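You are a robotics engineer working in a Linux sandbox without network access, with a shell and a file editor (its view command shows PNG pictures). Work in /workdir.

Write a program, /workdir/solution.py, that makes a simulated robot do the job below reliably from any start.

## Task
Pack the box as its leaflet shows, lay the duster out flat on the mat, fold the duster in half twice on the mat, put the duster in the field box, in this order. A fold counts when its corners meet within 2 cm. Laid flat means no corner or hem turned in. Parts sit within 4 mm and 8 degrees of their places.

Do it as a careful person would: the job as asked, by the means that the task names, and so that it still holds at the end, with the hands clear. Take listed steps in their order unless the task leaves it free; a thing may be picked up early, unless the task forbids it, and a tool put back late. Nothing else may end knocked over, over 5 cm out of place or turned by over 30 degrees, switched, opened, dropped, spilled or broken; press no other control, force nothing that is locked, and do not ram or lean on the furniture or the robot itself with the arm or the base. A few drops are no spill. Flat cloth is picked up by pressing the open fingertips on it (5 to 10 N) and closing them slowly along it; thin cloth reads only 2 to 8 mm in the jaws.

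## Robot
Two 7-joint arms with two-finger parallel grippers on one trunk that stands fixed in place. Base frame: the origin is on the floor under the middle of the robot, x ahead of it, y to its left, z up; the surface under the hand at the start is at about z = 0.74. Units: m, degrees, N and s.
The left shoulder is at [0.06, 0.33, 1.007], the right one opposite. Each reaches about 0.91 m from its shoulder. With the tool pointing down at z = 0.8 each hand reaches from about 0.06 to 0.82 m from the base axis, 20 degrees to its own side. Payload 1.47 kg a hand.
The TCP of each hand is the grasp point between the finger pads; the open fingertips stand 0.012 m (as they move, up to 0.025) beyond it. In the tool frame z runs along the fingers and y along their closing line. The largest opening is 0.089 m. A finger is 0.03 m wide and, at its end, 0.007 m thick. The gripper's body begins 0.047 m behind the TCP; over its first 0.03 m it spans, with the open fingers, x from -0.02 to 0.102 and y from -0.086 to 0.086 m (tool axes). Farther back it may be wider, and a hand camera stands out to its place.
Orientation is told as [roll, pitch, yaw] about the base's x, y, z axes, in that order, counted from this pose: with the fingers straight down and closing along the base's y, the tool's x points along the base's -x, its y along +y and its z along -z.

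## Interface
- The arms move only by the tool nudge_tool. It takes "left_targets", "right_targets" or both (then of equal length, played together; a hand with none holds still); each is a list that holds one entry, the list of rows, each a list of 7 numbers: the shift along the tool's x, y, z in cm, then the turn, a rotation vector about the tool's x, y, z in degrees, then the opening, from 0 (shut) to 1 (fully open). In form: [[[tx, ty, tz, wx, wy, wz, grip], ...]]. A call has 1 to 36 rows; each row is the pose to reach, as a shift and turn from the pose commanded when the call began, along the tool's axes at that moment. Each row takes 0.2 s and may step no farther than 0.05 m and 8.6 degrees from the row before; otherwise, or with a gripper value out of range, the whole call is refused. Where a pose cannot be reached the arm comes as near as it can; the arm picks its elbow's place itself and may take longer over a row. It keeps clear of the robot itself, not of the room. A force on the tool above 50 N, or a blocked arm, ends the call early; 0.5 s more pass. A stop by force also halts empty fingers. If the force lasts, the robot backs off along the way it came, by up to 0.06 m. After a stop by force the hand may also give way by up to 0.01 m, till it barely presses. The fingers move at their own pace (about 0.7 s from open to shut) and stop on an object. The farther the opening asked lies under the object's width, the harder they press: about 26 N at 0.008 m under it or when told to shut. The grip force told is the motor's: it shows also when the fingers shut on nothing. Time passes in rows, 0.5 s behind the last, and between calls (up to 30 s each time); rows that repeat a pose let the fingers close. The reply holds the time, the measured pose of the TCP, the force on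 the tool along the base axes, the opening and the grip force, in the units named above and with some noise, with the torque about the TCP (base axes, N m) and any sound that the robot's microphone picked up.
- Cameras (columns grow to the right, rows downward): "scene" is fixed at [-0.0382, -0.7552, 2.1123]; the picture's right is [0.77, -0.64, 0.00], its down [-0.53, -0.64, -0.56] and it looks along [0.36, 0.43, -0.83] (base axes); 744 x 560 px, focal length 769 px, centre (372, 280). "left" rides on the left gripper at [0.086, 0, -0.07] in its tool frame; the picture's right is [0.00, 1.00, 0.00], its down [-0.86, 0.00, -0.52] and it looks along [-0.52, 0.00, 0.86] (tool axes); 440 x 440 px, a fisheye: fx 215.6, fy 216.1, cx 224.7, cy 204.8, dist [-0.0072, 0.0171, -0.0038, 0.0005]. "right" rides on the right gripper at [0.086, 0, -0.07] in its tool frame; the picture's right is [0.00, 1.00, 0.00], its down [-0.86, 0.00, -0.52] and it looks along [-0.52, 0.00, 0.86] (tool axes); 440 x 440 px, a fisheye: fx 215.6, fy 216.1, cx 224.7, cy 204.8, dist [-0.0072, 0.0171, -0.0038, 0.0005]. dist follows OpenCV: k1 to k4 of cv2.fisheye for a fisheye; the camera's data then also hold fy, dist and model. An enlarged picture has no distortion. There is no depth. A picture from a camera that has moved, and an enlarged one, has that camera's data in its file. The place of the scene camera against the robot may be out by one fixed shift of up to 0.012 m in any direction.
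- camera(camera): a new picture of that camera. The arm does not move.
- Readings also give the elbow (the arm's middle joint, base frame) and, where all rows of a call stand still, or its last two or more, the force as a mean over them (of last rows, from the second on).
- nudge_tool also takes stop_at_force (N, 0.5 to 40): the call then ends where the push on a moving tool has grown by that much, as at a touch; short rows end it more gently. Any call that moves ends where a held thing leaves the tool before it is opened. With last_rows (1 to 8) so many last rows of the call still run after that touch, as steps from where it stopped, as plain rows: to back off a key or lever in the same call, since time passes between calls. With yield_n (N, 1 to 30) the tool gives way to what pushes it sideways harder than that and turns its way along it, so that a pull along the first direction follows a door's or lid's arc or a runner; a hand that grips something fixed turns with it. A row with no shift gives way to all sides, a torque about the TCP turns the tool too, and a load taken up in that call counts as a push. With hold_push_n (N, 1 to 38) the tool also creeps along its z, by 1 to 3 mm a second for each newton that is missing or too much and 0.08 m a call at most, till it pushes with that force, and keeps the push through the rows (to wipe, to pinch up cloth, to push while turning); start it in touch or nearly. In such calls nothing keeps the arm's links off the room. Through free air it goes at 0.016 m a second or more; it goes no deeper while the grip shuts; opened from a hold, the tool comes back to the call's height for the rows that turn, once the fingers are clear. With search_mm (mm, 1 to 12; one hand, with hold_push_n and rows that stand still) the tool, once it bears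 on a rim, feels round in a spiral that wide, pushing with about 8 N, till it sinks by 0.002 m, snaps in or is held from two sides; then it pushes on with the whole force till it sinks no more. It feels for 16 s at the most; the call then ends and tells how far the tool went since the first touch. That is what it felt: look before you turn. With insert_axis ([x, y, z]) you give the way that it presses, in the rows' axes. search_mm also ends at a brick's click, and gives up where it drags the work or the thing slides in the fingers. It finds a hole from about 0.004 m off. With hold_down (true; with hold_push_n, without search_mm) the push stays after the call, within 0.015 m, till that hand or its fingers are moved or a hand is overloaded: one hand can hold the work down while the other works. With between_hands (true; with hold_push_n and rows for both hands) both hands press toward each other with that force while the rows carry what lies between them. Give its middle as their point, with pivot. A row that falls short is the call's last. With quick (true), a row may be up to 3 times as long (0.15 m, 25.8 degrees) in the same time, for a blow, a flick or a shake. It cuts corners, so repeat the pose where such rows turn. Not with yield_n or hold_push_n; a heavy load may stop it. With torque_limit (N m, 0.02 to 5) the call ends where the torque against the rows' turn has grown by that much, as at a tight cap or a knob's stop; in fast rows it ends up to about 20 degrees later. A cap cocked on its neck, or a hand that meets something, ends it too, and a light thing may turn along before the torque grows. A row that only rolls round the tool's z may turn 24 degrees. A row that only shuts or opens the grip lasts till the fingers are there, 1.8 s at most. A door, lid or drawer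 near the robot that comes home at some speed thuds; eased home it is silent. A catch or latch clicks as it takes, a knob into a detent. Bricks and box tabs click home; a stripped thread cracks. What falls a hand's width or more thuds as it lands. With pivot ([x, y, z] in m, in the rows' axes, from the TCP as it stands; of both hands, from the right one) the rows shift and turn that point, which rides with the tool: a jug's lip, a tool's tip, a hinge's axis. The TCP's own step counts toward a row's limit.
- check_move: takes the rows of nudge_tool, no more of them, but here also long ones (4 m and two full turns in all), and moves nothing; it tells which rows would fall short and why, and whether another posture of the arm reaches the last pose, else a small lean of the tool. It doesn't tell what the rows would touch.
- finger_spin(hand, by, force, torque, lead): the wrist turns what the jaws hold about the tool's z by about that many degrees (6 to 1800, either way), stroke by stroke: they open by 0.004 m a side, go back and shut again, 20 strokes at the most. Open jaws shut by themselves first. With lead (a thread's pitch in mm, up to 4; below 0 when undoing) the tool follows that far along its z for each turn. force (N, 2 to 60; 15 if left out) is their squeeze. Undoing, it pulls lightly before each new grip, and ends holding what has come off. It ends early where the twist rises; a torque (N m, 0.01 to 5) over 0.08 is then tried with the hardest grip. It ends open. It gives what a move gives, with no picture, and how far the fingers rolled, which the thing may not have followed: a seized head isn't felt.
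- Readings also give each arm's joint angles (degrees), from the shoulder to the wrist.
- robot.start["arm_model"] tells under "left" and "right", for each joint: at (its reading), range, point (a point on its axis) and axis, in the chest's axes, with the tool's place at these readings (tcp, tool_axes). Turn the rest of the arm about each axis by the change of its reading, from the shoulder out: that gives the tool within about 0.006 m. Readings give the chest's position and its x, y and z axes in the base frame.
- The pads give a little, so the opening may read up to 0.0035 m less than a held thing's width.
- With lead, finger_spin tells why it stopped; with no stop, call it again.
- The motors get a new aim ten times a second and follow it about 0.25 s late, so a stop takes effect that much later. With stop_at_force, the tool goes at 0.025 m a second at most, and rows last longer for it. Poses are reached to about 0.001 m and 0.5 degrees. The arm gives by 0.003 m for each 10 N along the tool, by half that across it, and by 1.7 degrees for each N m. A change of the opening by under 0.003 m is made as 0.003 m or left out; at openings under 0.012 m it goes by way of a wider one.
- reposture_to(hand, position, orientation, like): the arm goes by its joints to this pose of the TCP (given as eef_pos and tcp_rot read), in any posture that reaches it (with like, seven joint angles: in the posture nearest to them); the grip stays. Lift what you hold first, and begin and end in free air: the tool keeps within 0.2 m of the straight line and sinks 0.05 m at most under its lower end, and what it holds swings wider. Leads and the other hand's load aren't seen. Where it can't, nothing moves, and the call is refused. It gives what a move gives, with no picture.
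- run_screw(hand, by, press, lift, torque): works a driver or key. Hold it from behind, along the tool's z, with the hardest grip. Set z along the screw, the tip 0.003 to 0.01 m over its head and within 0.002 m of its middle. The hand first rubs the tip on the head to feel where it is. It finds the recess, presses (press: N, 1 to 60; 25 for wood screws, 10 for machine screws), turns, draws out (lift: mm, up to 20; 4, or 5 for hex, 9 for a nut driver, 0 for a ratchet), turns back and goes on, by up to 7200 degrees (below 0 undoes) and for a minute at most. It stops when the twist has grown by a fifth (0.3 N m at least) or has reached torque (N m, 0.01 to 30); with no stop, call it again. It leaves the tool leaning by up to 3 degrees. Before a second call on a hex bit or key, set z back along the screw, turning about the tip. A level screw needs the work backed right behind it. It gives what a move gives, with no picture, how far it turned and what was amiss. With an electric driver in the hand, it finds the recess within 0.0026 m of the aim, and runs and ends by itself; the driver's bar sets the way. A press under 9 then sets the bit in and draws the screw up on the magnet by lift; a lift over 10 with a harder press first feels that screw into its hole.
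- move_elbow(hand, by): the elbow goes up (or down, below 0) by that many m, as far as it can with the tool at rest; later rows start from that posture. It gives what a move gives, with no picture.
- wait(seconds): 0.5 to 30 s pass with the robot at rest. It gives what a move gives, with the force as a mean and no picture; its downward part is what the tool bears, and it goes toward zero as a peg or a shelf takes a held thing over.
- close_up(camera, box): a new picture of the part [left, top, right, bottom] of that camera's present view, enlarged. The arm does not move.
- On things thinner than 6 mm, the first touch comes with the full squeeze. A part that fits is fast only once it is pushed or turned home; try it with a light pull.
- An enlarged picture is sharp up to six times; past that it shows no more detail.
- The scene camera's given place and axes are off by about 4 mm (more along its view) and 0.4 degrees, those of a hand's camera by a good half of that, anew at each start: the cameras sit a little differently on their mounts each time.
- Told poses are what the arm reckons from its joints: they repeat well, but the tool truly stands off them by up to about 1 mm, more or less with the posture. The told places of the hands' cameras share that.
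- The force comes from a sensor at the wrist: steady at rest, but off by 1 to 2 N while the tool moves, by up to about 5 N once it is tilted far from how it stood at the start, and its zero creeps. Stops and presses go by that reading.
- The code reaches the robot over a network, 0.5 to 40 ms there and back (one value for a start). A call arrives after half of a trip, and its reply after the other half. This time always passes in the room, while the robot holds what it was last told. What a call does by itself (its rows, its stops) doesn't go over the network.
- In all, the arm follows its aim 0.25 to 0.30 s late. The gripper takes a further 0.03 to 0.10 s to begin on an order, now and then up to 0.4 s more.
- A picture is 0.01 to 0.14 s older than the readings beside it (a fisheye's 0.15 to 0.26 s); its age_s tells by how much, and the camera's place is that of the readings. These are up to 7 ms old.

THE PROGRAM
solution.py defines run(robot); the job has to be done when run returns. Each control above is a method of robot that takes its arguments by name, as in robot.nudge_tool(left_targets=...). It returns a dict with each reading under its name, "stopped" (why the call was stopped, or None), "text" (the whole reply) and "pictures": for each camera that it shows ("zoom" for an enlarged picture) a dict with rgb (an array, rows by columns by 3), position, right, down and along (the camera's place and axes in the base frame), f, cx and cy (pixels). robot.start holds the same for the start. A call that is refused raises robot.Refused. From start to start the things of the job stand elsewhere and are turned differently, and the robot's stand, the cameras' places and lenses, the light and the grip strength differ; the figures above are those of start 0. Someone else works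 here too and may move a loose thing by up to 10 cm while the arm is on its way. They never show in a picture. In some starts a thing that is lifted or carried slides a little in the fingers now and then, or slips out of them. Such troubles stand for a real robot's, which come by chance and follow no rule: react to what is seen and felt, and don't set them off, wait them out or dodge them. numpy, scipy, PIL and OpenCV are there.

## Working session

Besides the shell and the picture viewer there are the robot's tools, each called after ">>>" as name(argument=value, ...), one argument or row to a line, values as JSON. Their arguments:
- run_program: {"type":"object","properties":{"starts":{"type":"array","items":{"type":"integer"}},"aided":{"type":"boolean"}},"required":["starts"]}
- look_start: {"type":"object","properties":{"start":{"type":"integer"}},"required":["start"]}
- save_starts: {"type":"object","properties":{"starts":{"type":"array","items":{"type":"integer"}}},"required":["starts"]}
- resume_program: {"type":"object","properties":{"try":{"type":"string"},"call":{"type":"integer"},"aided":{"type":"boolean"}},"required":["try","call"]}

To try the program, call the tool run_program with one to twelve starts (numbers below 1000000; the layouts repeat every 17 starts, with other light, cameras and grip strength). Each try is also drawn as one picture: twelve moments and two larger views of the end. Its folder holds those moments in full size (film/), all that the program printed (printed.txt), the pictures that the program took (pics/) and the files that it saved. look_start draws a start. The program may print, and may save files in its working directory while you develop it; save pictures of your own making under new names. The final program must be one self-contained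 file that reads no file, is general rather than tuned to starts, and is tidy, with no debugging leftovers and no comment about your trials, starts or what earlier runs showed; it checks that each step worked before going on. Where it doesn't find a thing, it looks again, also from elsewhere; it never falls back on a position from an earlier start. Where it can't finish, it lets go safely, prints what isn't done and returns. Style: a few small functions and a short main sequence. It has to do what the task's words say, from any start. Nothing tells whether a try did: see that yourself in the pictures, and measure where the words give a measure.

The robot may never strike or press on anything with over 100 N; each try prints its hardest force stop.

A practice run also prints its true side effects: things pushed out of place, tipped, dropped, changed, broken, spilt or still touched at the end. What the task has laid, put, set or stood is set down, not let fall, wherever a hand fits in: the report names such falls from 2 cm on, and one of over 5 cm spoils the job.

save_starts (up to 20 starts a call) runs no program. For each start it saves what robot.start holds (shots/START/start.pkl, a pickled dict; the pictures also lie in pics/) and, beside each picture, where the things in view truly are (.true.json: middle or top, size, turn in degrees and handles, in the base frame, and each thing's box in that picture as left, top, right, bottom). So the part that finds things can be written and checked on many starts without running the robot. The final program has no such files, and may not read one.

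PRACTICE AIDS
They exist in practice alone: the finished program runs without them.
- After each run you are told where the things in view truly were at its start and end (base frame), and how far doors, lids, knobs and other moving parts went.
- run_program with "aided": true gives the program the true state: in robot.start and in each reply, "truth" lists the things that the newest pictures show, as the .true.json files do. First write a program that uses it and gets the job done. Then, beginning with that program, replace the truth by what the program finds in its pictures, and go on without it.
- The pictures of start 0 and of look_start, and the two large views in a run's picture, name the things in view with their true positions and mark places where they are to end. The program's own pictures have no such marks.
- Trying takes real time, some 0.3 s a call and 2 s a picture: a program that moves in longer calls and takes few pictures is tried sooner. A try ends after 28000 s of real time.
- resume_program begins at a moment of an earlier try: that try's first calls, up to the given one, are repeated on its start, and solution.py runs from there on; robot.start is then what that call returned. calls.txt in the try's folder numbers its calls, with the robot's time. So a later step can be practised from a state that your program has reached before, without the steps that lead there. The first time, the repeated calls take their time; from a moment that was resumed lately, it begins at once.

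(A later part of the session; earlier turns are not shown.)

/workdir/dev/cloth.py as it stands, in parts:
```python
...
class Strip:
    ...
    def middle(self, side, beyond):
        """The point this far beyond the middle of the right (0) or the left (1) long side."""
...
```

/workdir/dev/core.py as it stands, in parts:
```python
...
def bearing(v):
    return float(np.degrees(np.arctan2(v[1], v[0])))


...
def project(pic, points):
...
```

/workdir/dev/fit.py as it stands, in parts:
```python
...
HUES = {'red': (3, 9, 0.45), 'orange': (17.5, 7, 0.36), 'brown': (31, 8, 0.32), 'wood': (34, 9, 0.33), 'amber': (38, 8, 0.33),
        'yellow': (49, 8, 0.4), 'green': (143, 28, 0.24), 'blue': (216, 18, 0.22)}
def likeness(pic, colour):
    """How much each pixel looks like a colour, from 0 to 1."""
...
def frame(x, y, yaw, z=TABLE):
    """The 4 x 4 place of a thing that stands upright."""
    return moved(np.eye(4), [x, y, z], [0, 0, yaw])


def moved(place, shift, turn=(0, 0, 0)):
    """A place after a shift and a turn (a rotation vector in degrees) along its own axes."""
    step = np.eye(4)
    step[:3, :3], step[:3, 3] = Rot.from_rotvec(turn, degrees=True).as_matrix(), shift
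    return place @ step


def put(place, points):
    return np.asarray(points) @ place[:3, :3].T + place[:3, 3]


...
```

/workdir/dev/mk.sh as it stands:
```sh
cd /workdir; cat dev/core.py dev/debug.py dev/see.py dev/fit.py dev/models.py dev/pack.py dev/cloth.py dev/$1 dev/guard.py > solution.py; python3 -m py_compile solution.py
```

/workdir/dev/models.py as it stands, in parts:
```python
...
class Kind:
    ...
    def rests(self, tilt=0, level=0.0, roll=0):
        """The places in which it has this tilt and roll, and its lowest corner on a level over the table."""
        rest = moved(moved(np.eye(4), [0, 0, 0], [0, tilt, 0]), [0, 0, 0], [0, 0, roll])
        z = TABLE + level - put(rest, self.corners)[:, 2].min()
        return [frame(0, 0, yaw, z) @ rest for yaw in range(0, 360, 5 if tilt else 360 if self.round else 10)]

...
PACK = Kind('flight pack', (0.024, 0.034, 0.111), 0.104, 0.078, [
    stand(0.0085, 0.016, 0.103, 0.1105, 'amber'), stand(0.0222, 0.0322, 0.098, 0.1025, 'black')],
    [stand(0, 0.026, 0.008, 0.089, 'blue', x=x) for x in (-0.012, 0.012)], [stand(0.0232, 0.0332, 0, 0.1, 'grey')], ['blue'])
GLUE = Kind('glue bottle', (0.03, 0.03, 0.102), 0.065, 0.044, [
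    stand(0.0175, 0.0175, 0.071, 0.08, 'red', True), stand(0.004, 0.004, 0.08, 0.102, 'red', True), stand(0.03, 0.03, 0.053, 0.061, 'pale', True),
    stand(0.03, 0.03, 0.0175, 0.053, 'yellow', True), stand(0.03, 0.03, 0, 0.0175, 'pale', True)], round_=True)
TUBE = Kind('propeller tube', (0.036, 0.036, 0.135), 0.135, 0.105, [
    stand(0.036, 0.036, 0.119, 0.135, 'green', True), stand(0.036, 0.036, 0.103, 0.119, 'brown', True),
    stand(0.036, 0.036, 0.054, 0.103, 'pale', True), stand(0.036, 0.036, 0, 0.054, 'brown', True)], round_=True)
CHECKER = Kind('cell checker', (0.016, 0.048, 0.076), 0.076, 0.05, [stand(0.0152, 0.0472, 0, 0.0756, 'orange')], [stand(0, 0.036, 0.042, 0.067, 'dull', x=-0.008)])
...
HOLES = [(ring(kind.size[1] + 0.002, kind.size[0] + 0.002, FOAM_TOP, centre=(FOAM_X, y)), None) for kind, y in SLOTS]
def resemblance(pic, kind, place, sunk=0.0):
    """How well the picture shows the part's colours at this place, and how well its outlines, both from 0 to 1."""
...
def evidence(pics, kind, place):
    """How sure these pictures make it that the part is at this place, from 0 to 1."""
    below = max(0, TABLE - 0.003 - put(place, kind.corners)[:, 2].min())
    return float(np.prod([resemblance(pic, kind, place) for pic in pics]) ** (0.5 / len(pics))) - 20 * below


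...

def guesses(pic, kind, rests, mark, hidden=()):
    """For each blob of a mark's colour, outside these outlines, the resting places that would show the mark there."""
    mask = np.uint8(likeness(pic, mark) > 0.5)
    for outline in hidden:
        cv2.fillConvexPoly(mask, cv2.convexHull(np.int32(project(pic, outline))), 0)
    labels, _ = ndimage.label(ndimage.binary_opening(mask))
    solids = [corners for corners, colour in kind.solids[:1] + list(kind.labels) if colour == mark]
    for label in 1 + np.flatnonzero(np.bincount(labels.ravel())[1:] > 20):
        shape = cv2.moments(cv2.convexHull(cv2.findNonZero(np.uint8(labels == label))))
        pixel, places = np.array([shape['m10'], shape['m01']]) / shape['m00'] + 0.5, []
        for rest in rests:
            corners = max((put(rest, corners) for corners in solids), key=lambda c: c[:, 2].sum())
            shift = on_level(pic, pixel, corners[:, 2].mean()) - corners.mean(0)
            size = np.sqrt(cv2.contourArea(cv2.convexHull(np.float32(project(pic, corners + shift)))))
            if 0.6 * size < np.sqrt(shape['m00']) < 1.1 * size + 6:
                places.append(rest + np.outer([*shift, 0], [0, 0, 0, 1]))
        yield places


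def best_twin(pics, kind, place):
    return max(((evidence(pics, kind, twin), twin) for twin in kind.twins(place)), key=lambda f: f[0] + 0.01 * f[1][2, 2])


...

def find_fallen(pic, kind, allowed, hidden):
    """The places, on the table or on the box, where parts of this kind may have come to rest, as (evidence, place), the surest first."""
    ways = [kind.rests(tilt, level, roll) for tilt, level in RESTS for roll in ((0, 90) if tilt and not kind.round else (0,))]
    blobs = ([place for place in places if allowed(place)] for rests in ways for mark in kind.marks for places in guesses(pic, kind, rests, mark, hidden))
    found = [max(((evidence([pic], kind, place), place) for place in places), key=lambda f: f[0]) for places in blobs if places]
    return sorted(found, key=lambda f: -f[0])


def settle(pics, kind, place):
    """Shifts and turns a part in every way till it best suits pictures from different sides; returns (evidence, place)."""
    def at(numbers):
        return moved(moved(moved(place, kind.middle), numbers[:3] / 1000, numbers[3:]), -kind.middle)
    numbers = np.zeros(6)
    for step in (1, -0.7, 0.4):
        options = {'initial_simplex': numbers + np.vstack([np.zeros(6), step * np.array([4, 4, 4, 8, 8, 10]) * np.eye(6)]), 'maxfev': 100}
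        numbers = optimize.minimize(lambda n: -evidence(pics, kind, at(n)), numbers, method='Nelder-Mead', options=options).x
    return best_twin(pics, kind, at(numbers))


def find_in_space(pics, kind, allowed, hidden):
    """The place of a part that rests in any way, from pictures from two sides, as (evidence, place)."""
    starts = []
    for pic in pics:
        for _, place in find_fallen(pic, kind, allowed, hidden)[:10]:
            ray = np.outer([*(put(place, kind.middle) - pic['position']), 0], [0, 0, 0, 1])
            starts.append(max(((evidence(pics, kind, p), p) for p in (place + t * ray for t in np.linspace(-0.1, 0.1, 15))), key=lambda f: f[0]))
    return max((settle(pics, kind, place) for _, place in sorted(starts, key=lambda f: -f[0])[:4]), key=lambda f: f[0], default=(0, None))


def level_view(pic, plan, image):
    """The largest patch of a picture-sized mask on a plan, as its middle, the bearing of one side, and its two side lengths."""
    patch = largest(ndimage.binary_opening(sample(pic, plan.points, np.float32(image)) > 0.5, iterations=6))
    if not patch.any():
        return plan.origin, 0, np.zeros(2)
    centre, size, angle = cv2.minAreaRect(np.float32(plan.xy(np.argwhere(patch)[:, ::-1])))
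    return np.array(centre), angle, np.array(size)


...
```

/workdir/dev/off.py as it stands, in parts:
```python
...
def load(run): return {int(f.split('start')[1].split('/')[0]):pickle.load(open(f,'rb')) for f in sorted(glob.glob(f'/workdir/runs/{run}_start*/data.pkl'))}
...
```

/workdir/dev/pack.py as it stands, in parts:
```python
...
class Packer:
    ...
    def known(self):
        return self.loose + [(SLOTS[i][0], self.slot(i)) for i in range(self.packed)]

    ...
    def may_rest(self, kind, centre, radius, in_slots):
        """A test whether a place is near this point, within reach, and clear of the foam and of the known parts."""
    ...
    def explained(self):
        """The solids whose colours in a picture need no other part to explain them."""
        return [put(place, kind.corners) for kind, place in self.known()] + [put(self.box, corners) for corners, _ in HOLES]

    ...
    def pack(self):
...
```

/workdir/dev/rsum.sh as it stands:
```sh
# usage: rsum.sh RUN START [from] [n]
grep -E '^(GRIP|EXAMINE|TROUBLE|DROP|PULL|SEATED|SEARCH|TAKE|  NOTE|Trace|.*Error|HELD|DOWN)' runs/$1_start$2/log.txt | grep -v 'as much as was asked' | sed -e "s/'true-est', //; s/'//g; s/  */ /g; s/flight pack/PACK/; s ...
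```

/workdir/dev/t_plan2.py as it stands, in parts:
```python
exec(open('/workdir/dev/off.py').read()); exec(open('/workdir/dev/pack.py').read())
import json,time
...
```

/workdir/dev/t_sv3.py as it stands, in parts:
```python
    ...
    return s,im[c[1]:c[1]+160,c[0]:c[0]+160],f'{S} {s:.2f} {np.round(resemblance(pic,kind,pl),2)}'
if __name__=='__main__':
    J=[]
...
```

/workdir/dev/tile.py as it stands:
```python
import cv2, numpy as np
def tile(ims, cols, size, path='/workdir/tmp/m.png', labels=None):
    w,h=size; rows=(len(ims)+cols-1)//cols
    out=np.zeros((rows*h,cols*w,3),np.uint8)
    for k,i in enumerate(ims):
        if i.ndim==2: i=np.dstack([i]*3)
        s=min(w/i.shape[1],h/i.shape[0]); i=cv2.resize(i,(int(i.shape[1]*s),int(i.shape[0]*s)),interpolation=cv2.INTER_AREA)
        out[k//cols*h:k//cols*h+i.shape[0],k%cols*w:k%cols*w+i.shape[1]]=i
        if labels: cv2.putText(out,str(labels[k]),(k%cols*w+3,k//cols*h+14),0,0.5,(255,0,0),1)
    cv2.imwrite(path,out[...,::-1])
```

```bash
cd /workdir; cat dev/t_keep.py dev/off.py; cat > dev/t_ex.py <<'EOF'
exec(open('/workdir/dev/off.py').read())
import sys,pickle
ims=[]
for a in sys.argv[2:]:
    s,n=a.split(':')
    K=[k for k in pickle.load(open(f'/workdir/runs/{sys.argv[1]}_start{s}/data.pkl','rb')) if k['name']=='examine']
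    for k in K[2*int(n):2*int(n)+2]:
        ims.append(cv2.resize(k['pic']['rgb'],(400,400)))
while len(ims)%4: ims.append(ims[0]*0)
cv2.imwrite('/workdir/tmp/m.png',np.vstack([np.hstack(ims[i:i+4]) for i in range(0,len(ims),4)])[...,::-1])
EOF
python3 dev/t_ex.py 060 2:3 7:3 11:3 10:1; for s in 10 9 3 6 0; do echo "== $s"; sh dev/rsum.sh 060 $s 1 200 | grep -v -E 'SEATED|TAKE|HELD|DOWN' | grep -n -A14 -m1 -E 'DROP|TROUBLE' ; done
```

```text
exec(open('/workdir/dev/off.py').read())
import re
run=sys.argv[1]; D=load(run); S=[int(v) for v in sys.argv[2].split(',')] if sys.argv[2]!='all' else list(D)
ims=[];L=[]
for s in S:
    for i,k in enumerate(D[s]):
        if re.search(sys.argv[3],f"{i}:{k['name']}"): ims.append(k['pic']['rgb']); L.append(f"{s} {i}:{k['name']} {k['time']}")
n=int(sys.argv[4]) if len(sys.argv)>4 else 5; w=int(sys.argv[5]) if len(sys.argv)>5 else 330
tile(ims,n,(w,w),labels=L)
import pickle,glob,sys
for f in ('core','see','fit','models'): exec(open(f'/workdir/dev/{f}.py').read())
np.set_printoptions(precision=2,suppress=True,linewidth=200)
sys.path.insert(0,'/workdir/dev')
from tile import tile
def load(run): return {int(f.split('start')[1].split('/')[0]):pickle.load(open(f,'rb')) for f in sorted(glob.glob(f'/workdir/runs/{run}_start*/data.pkl'))}
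import json
def pics_of(run,S):
    out=[]
    for f in sorted(glob.glob(f'/workdir/runs/{run}_start{S}/pics/*_zoom.json')):
        p={k:(np.array(v) if isinstance(v,list) else v) for k,v in json.load(open(f)).items()}; p['rgb']=cv2.imread(f[:-4]+'png')[...,::-1].copy(); out.append(p)
    return out

def balance(D):
    for d in D.values():
        g=colour_gains(d[0]['pic'])
        for k in d: k['pic']['rgb']=np.uint8(np.clip(k['pic']['rgb']*g,0,255))
    return D
== 10
3:DROP PACK 1.0
4-TROUBLE dropped on purpose [(flight, [0.602, -0.248, 0.752], 90), (flight, [0.653, -0.39, 0.795], 0)]
5-EXAMINE PACK [ 0.653 -0.39 0.795] 0.9 [ 0.654 -0.39 0.795] tilt 1 ([-0.6, 0.4, -0.3], yaw, 0.3, tilt, 0)
6-EXAMINE PACK [ 0.6 -0.247 0.752] 0.7 [ 0.602 -0.249 0.751] tilt 92 ([0.1, 0.6, 1.1], yaw, -11.1, tilt, 90)
7-EXAMINE propeller tube [ 0.696 -0.291 0.789] 0.81 [ 0.703 -0.282 0.775] tilt 90 ([-1.3, -1.0, -0.3], yaw, 0, tilt, 87)
8-EXAMINE cell checker [ 0.708 -0.313 0.778] 0.34 [ 0.722 -0.309 0.777] tilt 20 ([-3.2, 25.4, -29.0], yaw, 79.1, tilt, 90)
9-EXAMINE cell checker [ 0.711 -0.247 0.778] 0.36 [ 0.732 -0.252 0.779] tilt 20 ([-13.4, -31.8, -31.1], yaw, -102.6, tilt, 90)
10-GRIP PACK True [ 0.654 -0.39 0.841 149.705 -0. 0. 0.293] gap 0.051
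11-EXAMINE PACK [ 0.6 -0.246 0.752] 0.7 [ 0.603 -0.249 0.749] tilt 90 ([-0.8, 1.4, 2.9], yaw, -68.1, tilt, 90)
12-EXAMINE propeller tube [ 0.696 -0.291 0.789] 0.82 [ 0.703 -0.283 0.774] tilt 90 ([-1.4, -0.5, 0.7], yaw, 0, tilt, 87)
13-EXAMINE cell checker [ 0.708 -0.314 0.778] 0.34 [ 0.721 -0.31 0.779] tilt 19 ([-2.1, 25.7, -30.5], yaw, 80.5, tilt, 90)
14-EXAMINE cell checker [ 0.713 -0.247 0.778] 0.34 [ 0.724 -0.252 0.778] tilt 20 ([-4.9, -31.8, -30.4], yaw, -101.1, tilt, 90)
15-GRIP PACK False [ 0.6 -0.241 0.766 109.579 0. 0. 0.293] gap 0.0175
16-EXAMINE PACK [0.304 0.205 0.752] 0.9 [0.304 0.205 0.752] tilt 91 ([0.7, -0.9, -0.2], yaw, -8.9, tilt, 90)
17- NOTE [REACH: row 7 (row 7: the arm would meet the other arm; short by 0.007 m and 7.0 degrees)]
== 9
4:DROP PACK 0.5
5-TROUBLE dropped on purpose [(flight, [0.591, -0.451, 0.752], 90), (flight, [0.504, -0.59, 0.795], 0)]
6-EXAMINE PACK [ 0.504 -0.59 0.795] 0.95 [ 0.504 -0.59 0.797] tilt 0 ([-0.4, -0.1, -1.6], yaw, 0.0, tilt, 0)
7-EXAMINE PACK [ 0.586 -0.457 0.778] 0.8 [ 0.591 -0.452 0.752] tilt 92 ([-0.3, 0.7, -0.1], yaw, 39.3, tilt, 90)
8-EXAMINE glue bottle [ 0.536 -0.612 0.793] 0.76 [ 0.534 -0.597 0.757] tilt 89 ([0.3, 0.8, -1.7], yaw, 0, tilt, 90)
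9-EXAMINE propeller tube [ 0.576 -0.257 0.758] 0.84 [ 0.576 -0.262 0.759] tilt 92 ([0.1, -0.1, -1.2], yaw, 0, tilt, 90)
10-GRIP PACK False [ 0.504 -0.59 0.842 264.961 -0. 0. 0.18 ] gap 0.0326
11- NOTE [stopped in row 4 (right hand): the held thing left the tool; the commanded pose is now the measured one]
12-TROUBLE the hand was stopped on its way [(flight, [0.591, -0.451, 0.752], 90), (flight, [0.506, -0.594, 0.796], 0)]
13-EXAMINE PACK [ 0.506 -0.595 0.795] 0.96 [ 0.506 -0.594 0.794] tilt 1 ([-0.1, -0.8, 0.9], yaw, 0.2, tilt, 0)
14-EXAMINE PACK [ 0.586 -0.456 0.778] 0.79 [ 0.591 -0.452 0.751] tilt 92 ([-0.0, 1.0, 0.6], yaw, -50.1, tilt, 90)
15-EXAMINE glue bottle [ 0.549 -0.61 0.793] 0.75 [ 0.549 -0.596 0.755] tilt 89 ([0.5, 1.3, -0.3], yaw, 0, tilt, 90)
16-EXAMINE propeller tube [ 0.575 -0.259 0.758] 0.84 [ 0.576 -0.262 0.759] tilt 92 ([-0.2, 0.3, -1.2], yaw, 0, tilt, 90)
17-GRIP PACK False [ 0.506 -0.594 0.842 270.752 -0. -0. 0.18 ] gap 0.0326
18-EXAMINE PACK [ 0.586 -0.456 0.778] 0.79 [ 0.591 -0.451 0.751] tilt 92 ([-0.2, 0.5, 0.9], yaw, -11.9, tilt, 90)
== 3
4:DROP PACK 0.5
5-TROUBLE dropped on purpose [(flight, [0.591, -0.318, 0.752], 90), (flight, [0.633, -0.552, 0.795], 0)]
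6-EXAMINE PACK [ 0.634 -0.552 0.795] 0.92 [ 0.633 -0.553 0.798] tilt 2 ([-0.3, 0.7, -3.0], yaw, 0.1, tilt, 0)
7-EXAMINE PACK [ 0.59 -0.32 0.752] 0.73 [ 0.591 -0.319 0.752] tilt 90 ([0.1, 1.0, 0.2], yaw, 84.4, tilt, 90)
8-EXAMINE propeller tube [ 0.674 -0.346 0.798] 0.82 [ 0.685 -0.351 0.758] tilt 92 ([-1.1, 0.9, -0.5], yaw, 0, tilt, 90)
9-GRIP PACK True [ 0.633 -0.553 0.856 154.902 0. -0. 0.293] gap 0.0098
10- NOTE [heard: thud, stopped in row 12 (right hand): the held thing left the tool; the commanded pose is now the measured one]
11-TROUBLE the hand was stopped on its way [(flight, [0.591, -0.318, 0.752], 90), (flight, [0.556, -0.44, 0.795], 0)]
12-EXAMINE PACK [ 0.54 -0.454 0.797] 0.84 [ 0.555 -0.441 0.796] tilt 0 ([0.7, 0.8, -1.5], yaw, -0.6, tilt, 0)
13-EXAMINE PACK [ 0.589 -0.319 0.752] 0.75 [ 0.591 -0.319 0.75 ] tilt 90 ([-0.1, 1.4, 2.0], yaw, 84.6, tilt, 90)
14-EXAMINE propeller tube [ 0.692 -0.347 0.758] 0.82 [ 0.685 -0.351 0.758] tilt 90 ([-1.1, 0.6, -0.0], yaw, 0, tilt, 90)
15-GRIP PACK True [ 0.555 -0.441 0.841 124.559 0. -0. 0.293] gap 0.0331
16- NOTE [stopped in row 4 (right hand): the held thing left the tool; the commanded pose is now the measured one]
17-TROUBLE the hand was stopped on its way [(flight, [0.591, -0.318, 0.752], 90), (flight, [0.548, -0.445, 0.796], 2)]
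18-EXAMINE PACK [ 0.588 -0.319 0.752] 0.74 [ 0.591 -0.32 0.75 ] tilt 90 ([0.1, 1.6, 2.3], yaw, -89.7, tilt, 90)
== 6
4:TROUBLE the hand was stopped on its way [(flight, [0.563, -0.31, 0.795], 0), (flight, [0.626, -0.416, 0.757], 90)]
5-EXAMINE PACK [ 0.564 -0.308 0.795] 0.89 [ 0.563 -0.308 0.796] tilt 2 ([-0.4, -2.4, -1.3], yaw, 0.6, tilt, 0)
6-EXAMINE propeller tube [ 0.708 -0.527 0.789] 0.79 [ 0.721 -0.526 0.759] tilt 89 ([-1.1, -0.1, -1.2], yaw, 0, tilt, 90)
7-EXAMINE PACK [ 0.627 -0.414 0.757] 0.73 [ 0.626 -0.416 0.756] tilt 91 ([-0.1, -0.5, 0.7], yaw, -0.2, tilt, 90)
8-GRIP PACK True [ 0.563 -0.308 0.841 48.457 0. -0. 0.293] gap 0.0331
9- NOTE [stopped in row 4 (right hand): the held thing left the tool; the commanded pose is now the measured one]
10-TROUBLE the hand was stopped on its way [(flight, [0.601, -0.229, 0.752], 90), (flight, [0.626, -0.416, 0.757], 90)]
11-EXAMINE propeller tube [ 0.707 -0.527 0.789] 0.79 [ 0.72 -0.526 0.756] tilt 89 ([-0.3, 0.2, 2.0], yaw, 0, tilt, 90)
12-EXAMINE PACK [ 0.602 -0.228 0.752] 0.89 [ 0.601 -0.228 0.751] tilt 91 ([-0.2, -1.4, 0.9], yaw, -12.0, tilt, 90)
13-EXAMINE PACK [ 0.626 -0.414 0.757] 0.72 [ 0.627 -0.414 0.755] tilt 90 ([-0.9, -1.7, 1.9], yaw, 0.0, tilt, 90)
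14-GRIP PACK False [ 0.618 -0.412 0.769 164.966 -0. -0. 0.18 ] gap 0.0122
15- NOTE [stopped in row 26 (right hand): the held thing left the tool; the commanded pose is now the measured one]
16-TROUBLE the hand was stopped on its way [(flight, [0.601, -0.229, 0.752], 90), (flight, [0.302, 0.15, 0.757], 90)]
17-EXAMINE propeller tube [ 0.707 -0.526 0.789] 0.77 [ 0.722 -0.526 0.757] tilt 90 ([-1.8, -0.0, 1.4], yaw, 0, tilt, 90)
18-EXAMINE PACK [ 0.601 -0.228 0.752] 0.89 [ 0.601 -0.227 0.752] tilt 92 ([-0.1, -1.7, 0.1], yaw, -29.5, tilt, 90)
== 0
3:DROP PACK 0.8
4-TROUBLE dropped on purpose [(flight, [0.487, -0.167, 0.752], 90), (flight, [0.641, -0.461, 0.795], 0)]
5-EXAMINE PACK [ 0.644 -0.459 0.795] 0.91 [ 0.644 -0.46 0.796] tilt 2 ([-2.9, -0.8, -1.0], yaw, 0.4, tilt, 0)
6-EXAMINE PACK [ 0.483 -0.207 0.778] 0.9 [ 0.488 -0.166 0.752] tilt 92 ([-0.9, -0.8, 0.4], yaw, -69.9, tilt, 90)
7-GRIP PACK False [ 0.644 -0.46 0.842 83.604 -0. 0. 0.18 ] gap 0.0213
8-EXAMINE PACK [ 0.483 -0.207 0.778] 0.91 [ 0.488 -0.166 0.751] tilt 92 ([-0.5, -1.1, 1.1], yaw, -88.1, tilt, 90)
9-GRIP PACK True [ 0.366 -0.115 0.841 90.26 0. 0. 0.293] gap 0.0733
10-GRIP PACK True [ 0.365 -0.114 0.841 90.03 0. 0. 0.293] gap 0.0743
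11- NOTE [heard: thud]
12-DROP PACK 0.5
13-TROUBLE dropped on purpose [(flight, [0.487, -0.167, 0.752], 90), (flight, [0.343, -0.267, 0.752], 90)]
14-EXAMINE PACK [ 0.483 -0.206 0.778] 0.9 [ 0.487 -0.166 0.752] tilt 93 ([-0.4, -0.9, -0.2], yaw, 71.1, tilt, 90)
15-EXAMINE PACK [ 0.356 -0.243 0.792] 0.85 [ 0.343 -0.267 0.754] tilt 92 ([-0.3, -0.2, -1.8], yaw, -11.8, tilt, 90)
16-GRIP PACK False [ 0.491 -0.158 0.766 65.316 0. 0. 0.293] gap 0.0281
17-EXAMINE PACK [0.304 0.157 0.752] 0.9 [0.305 0.159 0.751] tilt 92 ([0.4, -1.5, 0.9], yaw, -8.4, tilt, 90)
```

View /workdir/tmp/m.png

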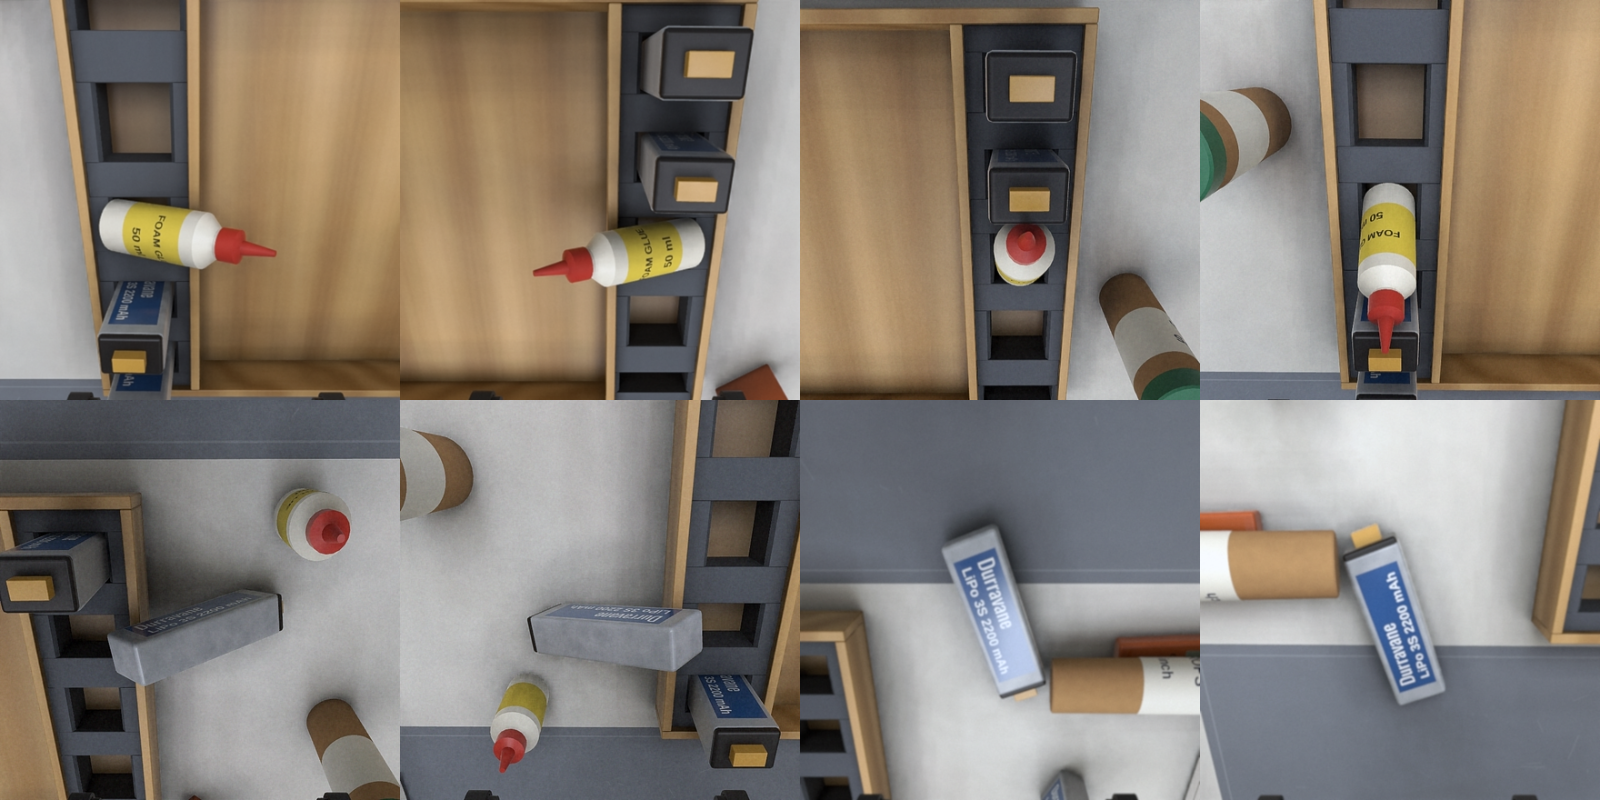

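```bash
cd /workdir; python3 - <<'EOF'
import re
s=open('dev/models.py').read()
s=s.replace('''def guesses(pic, kind, rests, mark, hidden=()):
    """For each blob of a mark's colour, outside these outlines, the resting places that would show the mark there."""
    mask = np.uint8(likeness(pic, mark) > 0.5)
    for outline in hidden:
        cv2.fillConvexPoly(mask, cv2.convexHull(np.int32(project(pic, outline))), 0)
''','''def guesses(pic, kind, rests, mark, known=()):
    """For each blob of a mark's colour that the known solids don't explain, the resting places that would show the mark there."""
    mask = np.uint8(likeness(pic, mark) > 0.5)
    for corners, colour in known:
        if colour in HUES and abs(HUES[colour][0] - HUES[mark][0]) < 25:
            cv2.fillConvexPoly(mask, cv2.convexHull(np.int32(project(pic, corners))), 0)
''')
s=s.replace("allowed, hidden)","allowed, known)").replace("mark, hidden))","mark, known))")
open('dev/models.py','w').write(s)
s=open('dev/pack.py').read()
s=s.replace('''        return [put(place, kind.corners) for kind, place in self.known()] + [put(self.box, corners) for corners, _ in HOLES]''',
'''        parts = [(put(place, kind.corners), colour) for kind, place in self.known() for _, colour in kind.solids + list(kind.labels)]
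        return parts + [(put(self.box, corners), 'wood') for corners, _ in HOLES]''')
open('dev/pack.py','w').write(s)
EOF
cat > dev/t_ex2.py <<'EOF'
exec(open('/workdir/dev/off.py').read()); exec(open('/workdir/dev/pack.py').read())
import time
KS={k.name:k for k in (PACK,GLUE,TUBE,CHECKER)}
def case(run,s,n,kind,packed,My=0.024):
    K=[k for k in pickle.load(open(f'/workdir/runs/{run}_start{s}/data.pkl','rb')) if k['name']=='examine'][2*n:2*n+2]
    p=Packer(None,np.array([0.482,My])); p.box=frame(0.375,My-0.445,0); p.packed=packed
    T=[t for t in K[0]['things'] if t['name']==kind.name and t['tilt']>10][0]
    return p,[k['pic'] for k in K],T
if __name__=='__main__':
  for args in [('060',7,3,GLUE,2),('060',11,3,PACK,1),('060',11,5,PACK,1)]:
    p,pics,T=case(*args); kind=args[3]; c=np.array(T['centre']); t0=time.time()
    al=p.may_rest(kind,c,0.06,True)
    for pic in pics: print([(round(s,2),put(q,kind.middle).round(3).tolist(),round(np.degrees(np.arccos(q[2,2])))) for s,q in find_fallen(pic,kind,al,p.explained())[:10]])
    sc,pl=find_in_space(pics,kind,al,p.explained())
    print(T['centre'],T['tilt'],round(sc,2),put(pl,kind.middle).round(3),np.degrees(np.arccos(pl[2,2])),time.time()-t0)
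    if kind is PACK:
        best=[]
        for r in kind.rests(126,0,0)[::2]:
            for roll in range(0,180,15):
                q=moved(r,[0,0,0],[0,0,roll]); q[:3,3]+=c-put(q,kind.middle); best.append((evidence(pics,kind,q),roll,q))
        e,roll,q=max(best,key=lambda b:b[0]); e2,q2=settle(pics,kind,q); print('true',e,roll,bearing(q[:,2]),e2,put(q2,kind.middle),[resemblance(x,kind,q2) for x in pics])
EOF
python3 dev/t_ex2.py
```

```text
[(0.49, [0.476, -0.403, 0.793], 25), (0.36, [0.477, -0.38, 0.831], 0), (0.34, [0.479, -0.393, 0.791], 0), (0.25, [0.499, -0.41, 0.778], 60)]
[(0.48, [0.476, -0.387, 0.831], 0)]
[0.477, -0.397, 0.819] 27 0.84 [ 0.48 -0.4   0.82] 26.290775469179806 0.9819984436035156
[(0.35, [0.525, -0.376, 0.835], 0), (0.29, [0.493, -0.352, 0.796], 0), (0.28, [0.495, -0.349, 0.797], 25), (0.23, [0.51, -0.373, 0.782], 60), (0.23, [0.512, -0.368, 0.797], 90), (0.22, [0.496, -0.348, 0.782], 120), (0.2, [0.5, -0.34, 0.836], 0), (0.18, [0.52, -0.355, 0.757], 90)]
[(0.49, [0.521, -0.366, 0.835], 0), (0.45, [0.519, -0.371, 0.797], 90), (0.43, [0.518, -0.368, 0.782], 120), (0.41, [0.519, -0.374, 0.797], 25), (0.4, [0.516, -0.359, 0.757], 90), (0.4, [0.518, -0.366, 0.782], 60), (0.39, [0.513, -0.371, 0.782], 60), (0.32, [0.573, -0.416, 0.797], 90), (0.3, [0.579, -0.408, 0.792], 90), (0.27, [0.503, -0.378, 0.797], 25)]
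[0.548, -0.362, 0.78] 126 0.55 [ 0.52 -0.37  0.8 ] 121.15184559098547 2.1851892471313477
true 0.4850935881149431 90 9.999999999999998 0.6206484039605193 [ 0.55 -0.36  0.78] [(0.706775488731075, 0.4676620283279954), (0.755744689176398, 0.6004829442741729)]/workdir/dev/t_ex2.py:13: RuntimeWarning: invalid value encountered in arccos
  for pic in pics: print([(round(s,2),put(q,kind.middle).round(3).tolist(),round(np.degrees(np.arccos(q[2,2])))) for s,q in find_fallen(pic,kind,al,p.explained())[:10]])
Traceback (most recent call last):
  File "/workdir/dev/t_ex2.py", line 13, in <module>
    for pic in pics: print([(round(s,2),put(q,kind.middle).round(3).tolist(),round(np.degrees(np.arccos(q[2,2])))) for s,q in find_fallen(pic,kind,al,p.explained())[:10]])
                                                                             ~~~~~^^^^^^^^^^^^^^^^^^^^^^^^^^^^^^^
ValueError: cannot convert float NaN to integer
```

```bash
cd /workdir; python3 - <<'EOF'
s=open('dev/models.py').read()
old=s[s.index("            ray = np.outer([*(put(place, kind.middle) - pic['position'])"):s.index("    return max((settle(pics")]
new='''            ray = np.outer([*(put(place, kind.middle) - pic['position']), 0], [0, 0, 0, 1])
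            nearby = (moved(place + t * ray, [0, 0, along]) for t in np.linspace(-0.1, 0.1, 13) for along in (0, -0.016, 0.016, -0.032, 0.032))
            starts.append(max(((evidence(pics, kind, p), p) for p in nearby), key=lambda f: f[0]))
'''
s=s.replace(old,new)
open('dev/models.py','w').write(s)
EOF
sed -i 's/np.arccos(q\[2,2\])/np.arccos(np.clip(q[2,2],-1,1))/; s/^    for pic in pics: print/    for pic in pics[:0]: print/' dev/t_ex2.py; python3 dev/t_ex2.py; cat dev/t_fall.py
```

```text
[0.477, -0.397, 0.819] 27 0.84 [ 0.48 -0.4   0.82] 26.290775469179806 1.0762550830841064
[0.548, -0.362, 0.78] 126 0.57 [ 0.51 -0.35  0.77] 89.36350879448956 1.889192819595337
true 0.4850935881149431 90 9.999999999999998 0.6206484039605193 [ 0.55 -0.36  0.78] [(0.706775488731075, 0.4676620283279954), (0.755744689176398, 0.6004829442741729)]
[0.548, -0.362, 0.78] 126 0.56 [ 0.51 -0.35  0.77] 92.26450945826019 2.218987226486206
true 0.48076138254893497 90 9.999999999999998 0.6228343310335756 [ 0.55 -0.36  0.78] [(0.6979180365145043, 0.45234076233718995), (0.8180704802205254, 0.5826789156152213)]
exec(open('/workdir/dev/off.py').read()); exec(open('/workdir/dev/pack.py').read())
import time
K={k.name:k for k,_ in SLOTS}
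def overlay(pic,kind,pl):
    im=pic['rgb'].copy()
    if pl is not None:
        for co,_ in kind.seen(pic,pl): cv2.polylines(im,[cv2.convexHull(np.int32(16*(project(pic,put(pl,co))-.5)))],True,(0,255,0),1,cv2.LINE_AA,4)
    return im
def job(a):
    s,name,pics,t=a; kind=K[t['name']]; c=np.array(t['centre']); t0=time.time()
    allowed=lambda pl: dist(put(pl,kind.middle)[:2],c[:2])<0.04
    F=[find_in_space(pics,kind,allowed,())]
    if F[0][1] is None: return f"{s} {name} {kind.name[:6]} NONE",pics[0]['rgb'],0
    sc,pl=max(F,key=lambda f:f[0]); tilt=np.degrees(np.arccos(pl[2,2])); e=(put(pl,kind.middle)-c)*1000
    return f"{s} {name[5:]} {kind.name[:6]} {sc:.2f} e{np.round(e).astype(int).tolist()} tilt {tilt:.0f}/{t['tilt']} {[round(f[0],2) for f in F]} {time.time()-t0:.1f}s",np.hstack([overlay(p,kind,pl)[:400,:400] for p in pics if 1]) if all(min(p['rgb'].shape[:2])>=400 for p in pics) else np.hstack([cv2.resize(overlay(p,kind,pl),(400,400)) for p in pics]),np.linalg.norm(e)<4 and min(abs(tilt-t['tilt']),abs(180-tilt-t['tilt']))<6
if __name__=='__main__':
    D=balance(load('059')); J=[]
    for s,d in D.items():
        for name in dict.fromkeys(k['name'] for k in d if k['name'].startswith('close')):
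            ks=[k for k in d if k['name']==name]; J.append((s,name,[k['pic'] for k in ks],ks[0]['what']))
    from multiprocessing import Pool
    R=Pool(2).map(job,J)
    print(sum(r[2] for r in R),len(R)); print('good:',sorted(float(r[0].split()[-9 if 0 else 3+(r[0].split()[2] in('glue','cell'))]) for r in R if r[2]))
    for r in R:
        if not r[2]: print(r[0])
    B=[r for r in R if not r[2]]
    tile([r[1] for r in B],3,(520,260),labels=[r[0][:20] for r in B])
```

```bash
cd /workdir; python3 - <<'EOF'
s=open('dev/models.py').read()
old=s[s.index("def find_in_space"):s.index("def level_view")]
new='''def find_in_space(pics, kind, allowed, known):
    """The place of a part that rests in any way, from pictures from two sides, as (evidence, place)."""
    def best(places):
        return max(((evidence(pics, kind, place), place) for place in places), key=lambda f: f[0])
    starts, chance = [], np.random.default_rng(0)
    for pic in pics:
        for _, place in find_fallen(pic, kind, allowed, known)[:10]:
            ray = np.outer([*(put(place, kind.middle) - pic['position']), 0], [0, 0, 0, 1])
            starts.append(best(place + t * ray for t in np.linspace(-0.1, 0.1, 15)))
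    for keep, spread in ((12, 1), (9, 0.8), (7, 0.6), (5, 0.4)):
        starts = [best(varied(kind, place, numbers) for numbers in np.vstack([np.zeros(6), chance.normal(0, spread, (60, 6)) * [5, 5, 16, 14, 14, 25]]))
                  for _, place in sorted(starts, key=lambda f: -f[0])[:keep]]
    return max((settle(pics, kind, place) for _, place in starts), key=lambda f: f[0], default=(0, None))


'''
s=s.replace(old,new)
old=s[s.index("def settle"):s.index("def find_in_space")]
new='''def varied(kind, place, numbers):
    """A place after a shift (mm) and a turn (degrees) about the part's middle."""
    return moved(moved(moved(place, kind.middle), numbers[:3] / 1000, numbers[3:]), -kind.middle)


def settle(pics, kind, place):
    """Shifts and turns a part in every way till it best suits pictures from different sides; returns (evidence, place)."""
    numbers = np.zeros(6)
    for step in (1, -0.7, 0.4):
        options = {'initial_simplex': numbers + np.vstack([np.zeros(6), step * np.array([4, 4, 4, 8, 8, 10]) * np.eye(6)]), 'maxfev': 100}
        numbers = optimize.minimize(lambda n: -evidence(pics, kind, varied(kind, place, n)), numbers, method='Nelder-Mead', options=options).x
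    return best_twin(pics, kind, varied(kind, place, numbers))


'''
s=s.replace(old,new).replace("for keep, spread","for number, spread").replace("[:keep]]","[:number]]")
open('dev/models.py','w').write(s)
EOF
python3 dev/t_ex2.py; time python3 dev/t_fall.py
```

```text
[0.477, -0.397, 0.819] 27 0.84 [ 0.48 -0.4   0.82] 26.313237261267183 1.9152052402496338
[0.548, -0.362, 0.78] 126 0.6 [ 0.51 -0.34  0.81] 147.39174974707154 2.6687564849853516
true 0.4850935881149431 90 9.999999999999998 0.6206484039605193 [ 0.55 -0.36  0.78] [(0.706775488731075, 0.4676620283279954), (0.755744689176398, 0.6004829442741729)]
[0.548, -0.362, 0.78] 126 0.73 [ 0.49 -0.34  0.8 ] 19.54157159072288 2.8140344619750977
true 0.48076138254893497 90 9.999999999999998 0.6228343310335756 [ 0.55 -0.36  0.78] [(0.6979180365145043, 0.45234076233718995), (0.8180704802205254, 0.5826789156152213)]
40 48
good: [0.72, 0.75, 0.76, 0.77, 0.78, 0.78, 0.78, 0.78, 0.78, 0.79, 0.79, 0.79, 0.8, 0.8, 0.8, 0.81, 0.82, 0.82, 0.82, 0.82, 0.83, 0.83, 0.83, 0.83, 0.83, 0.83, 0.84, 0.85, 0.86, 0.86, 0.86, 0.87, 0.87, 0.88, 0.89, 0.89, 0.89, 0.9, 0.93, 0.97]
17 4 cell c 0.60 e[0, -9, 25] tilt 12/50 [0.6] 1.7s
20 1 flight 0.75 e[0, 2, -6] tilt 90/90 [np.float64(0.75)] 3.0s
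20 2 glue b 0.23 e[7, 7, 29] tilt 59/90 [0.23] 2.2s
20 4 cell c 0.74 e[-2, 6, 23] tilt 89/90 [0.74] 1.7s
25 4 cell c 0.63 e[1, 33, -3] tilt 102/90 [0.63] 1.4s
26 4 cell c 0.72 e[3, 8, 25] tilt 88/90 [0.72] 1.6s
31 4 cell c 0.75 e[0, 5, 21] tilt 95/90 [0.75] 1.6s
32 4 cell c 0.65 e[-1, -4, 48] tilt 34/90 [0.65] 1.6s
real	1m2.186s
user	2m1.412s
sys	0m0.379s
```

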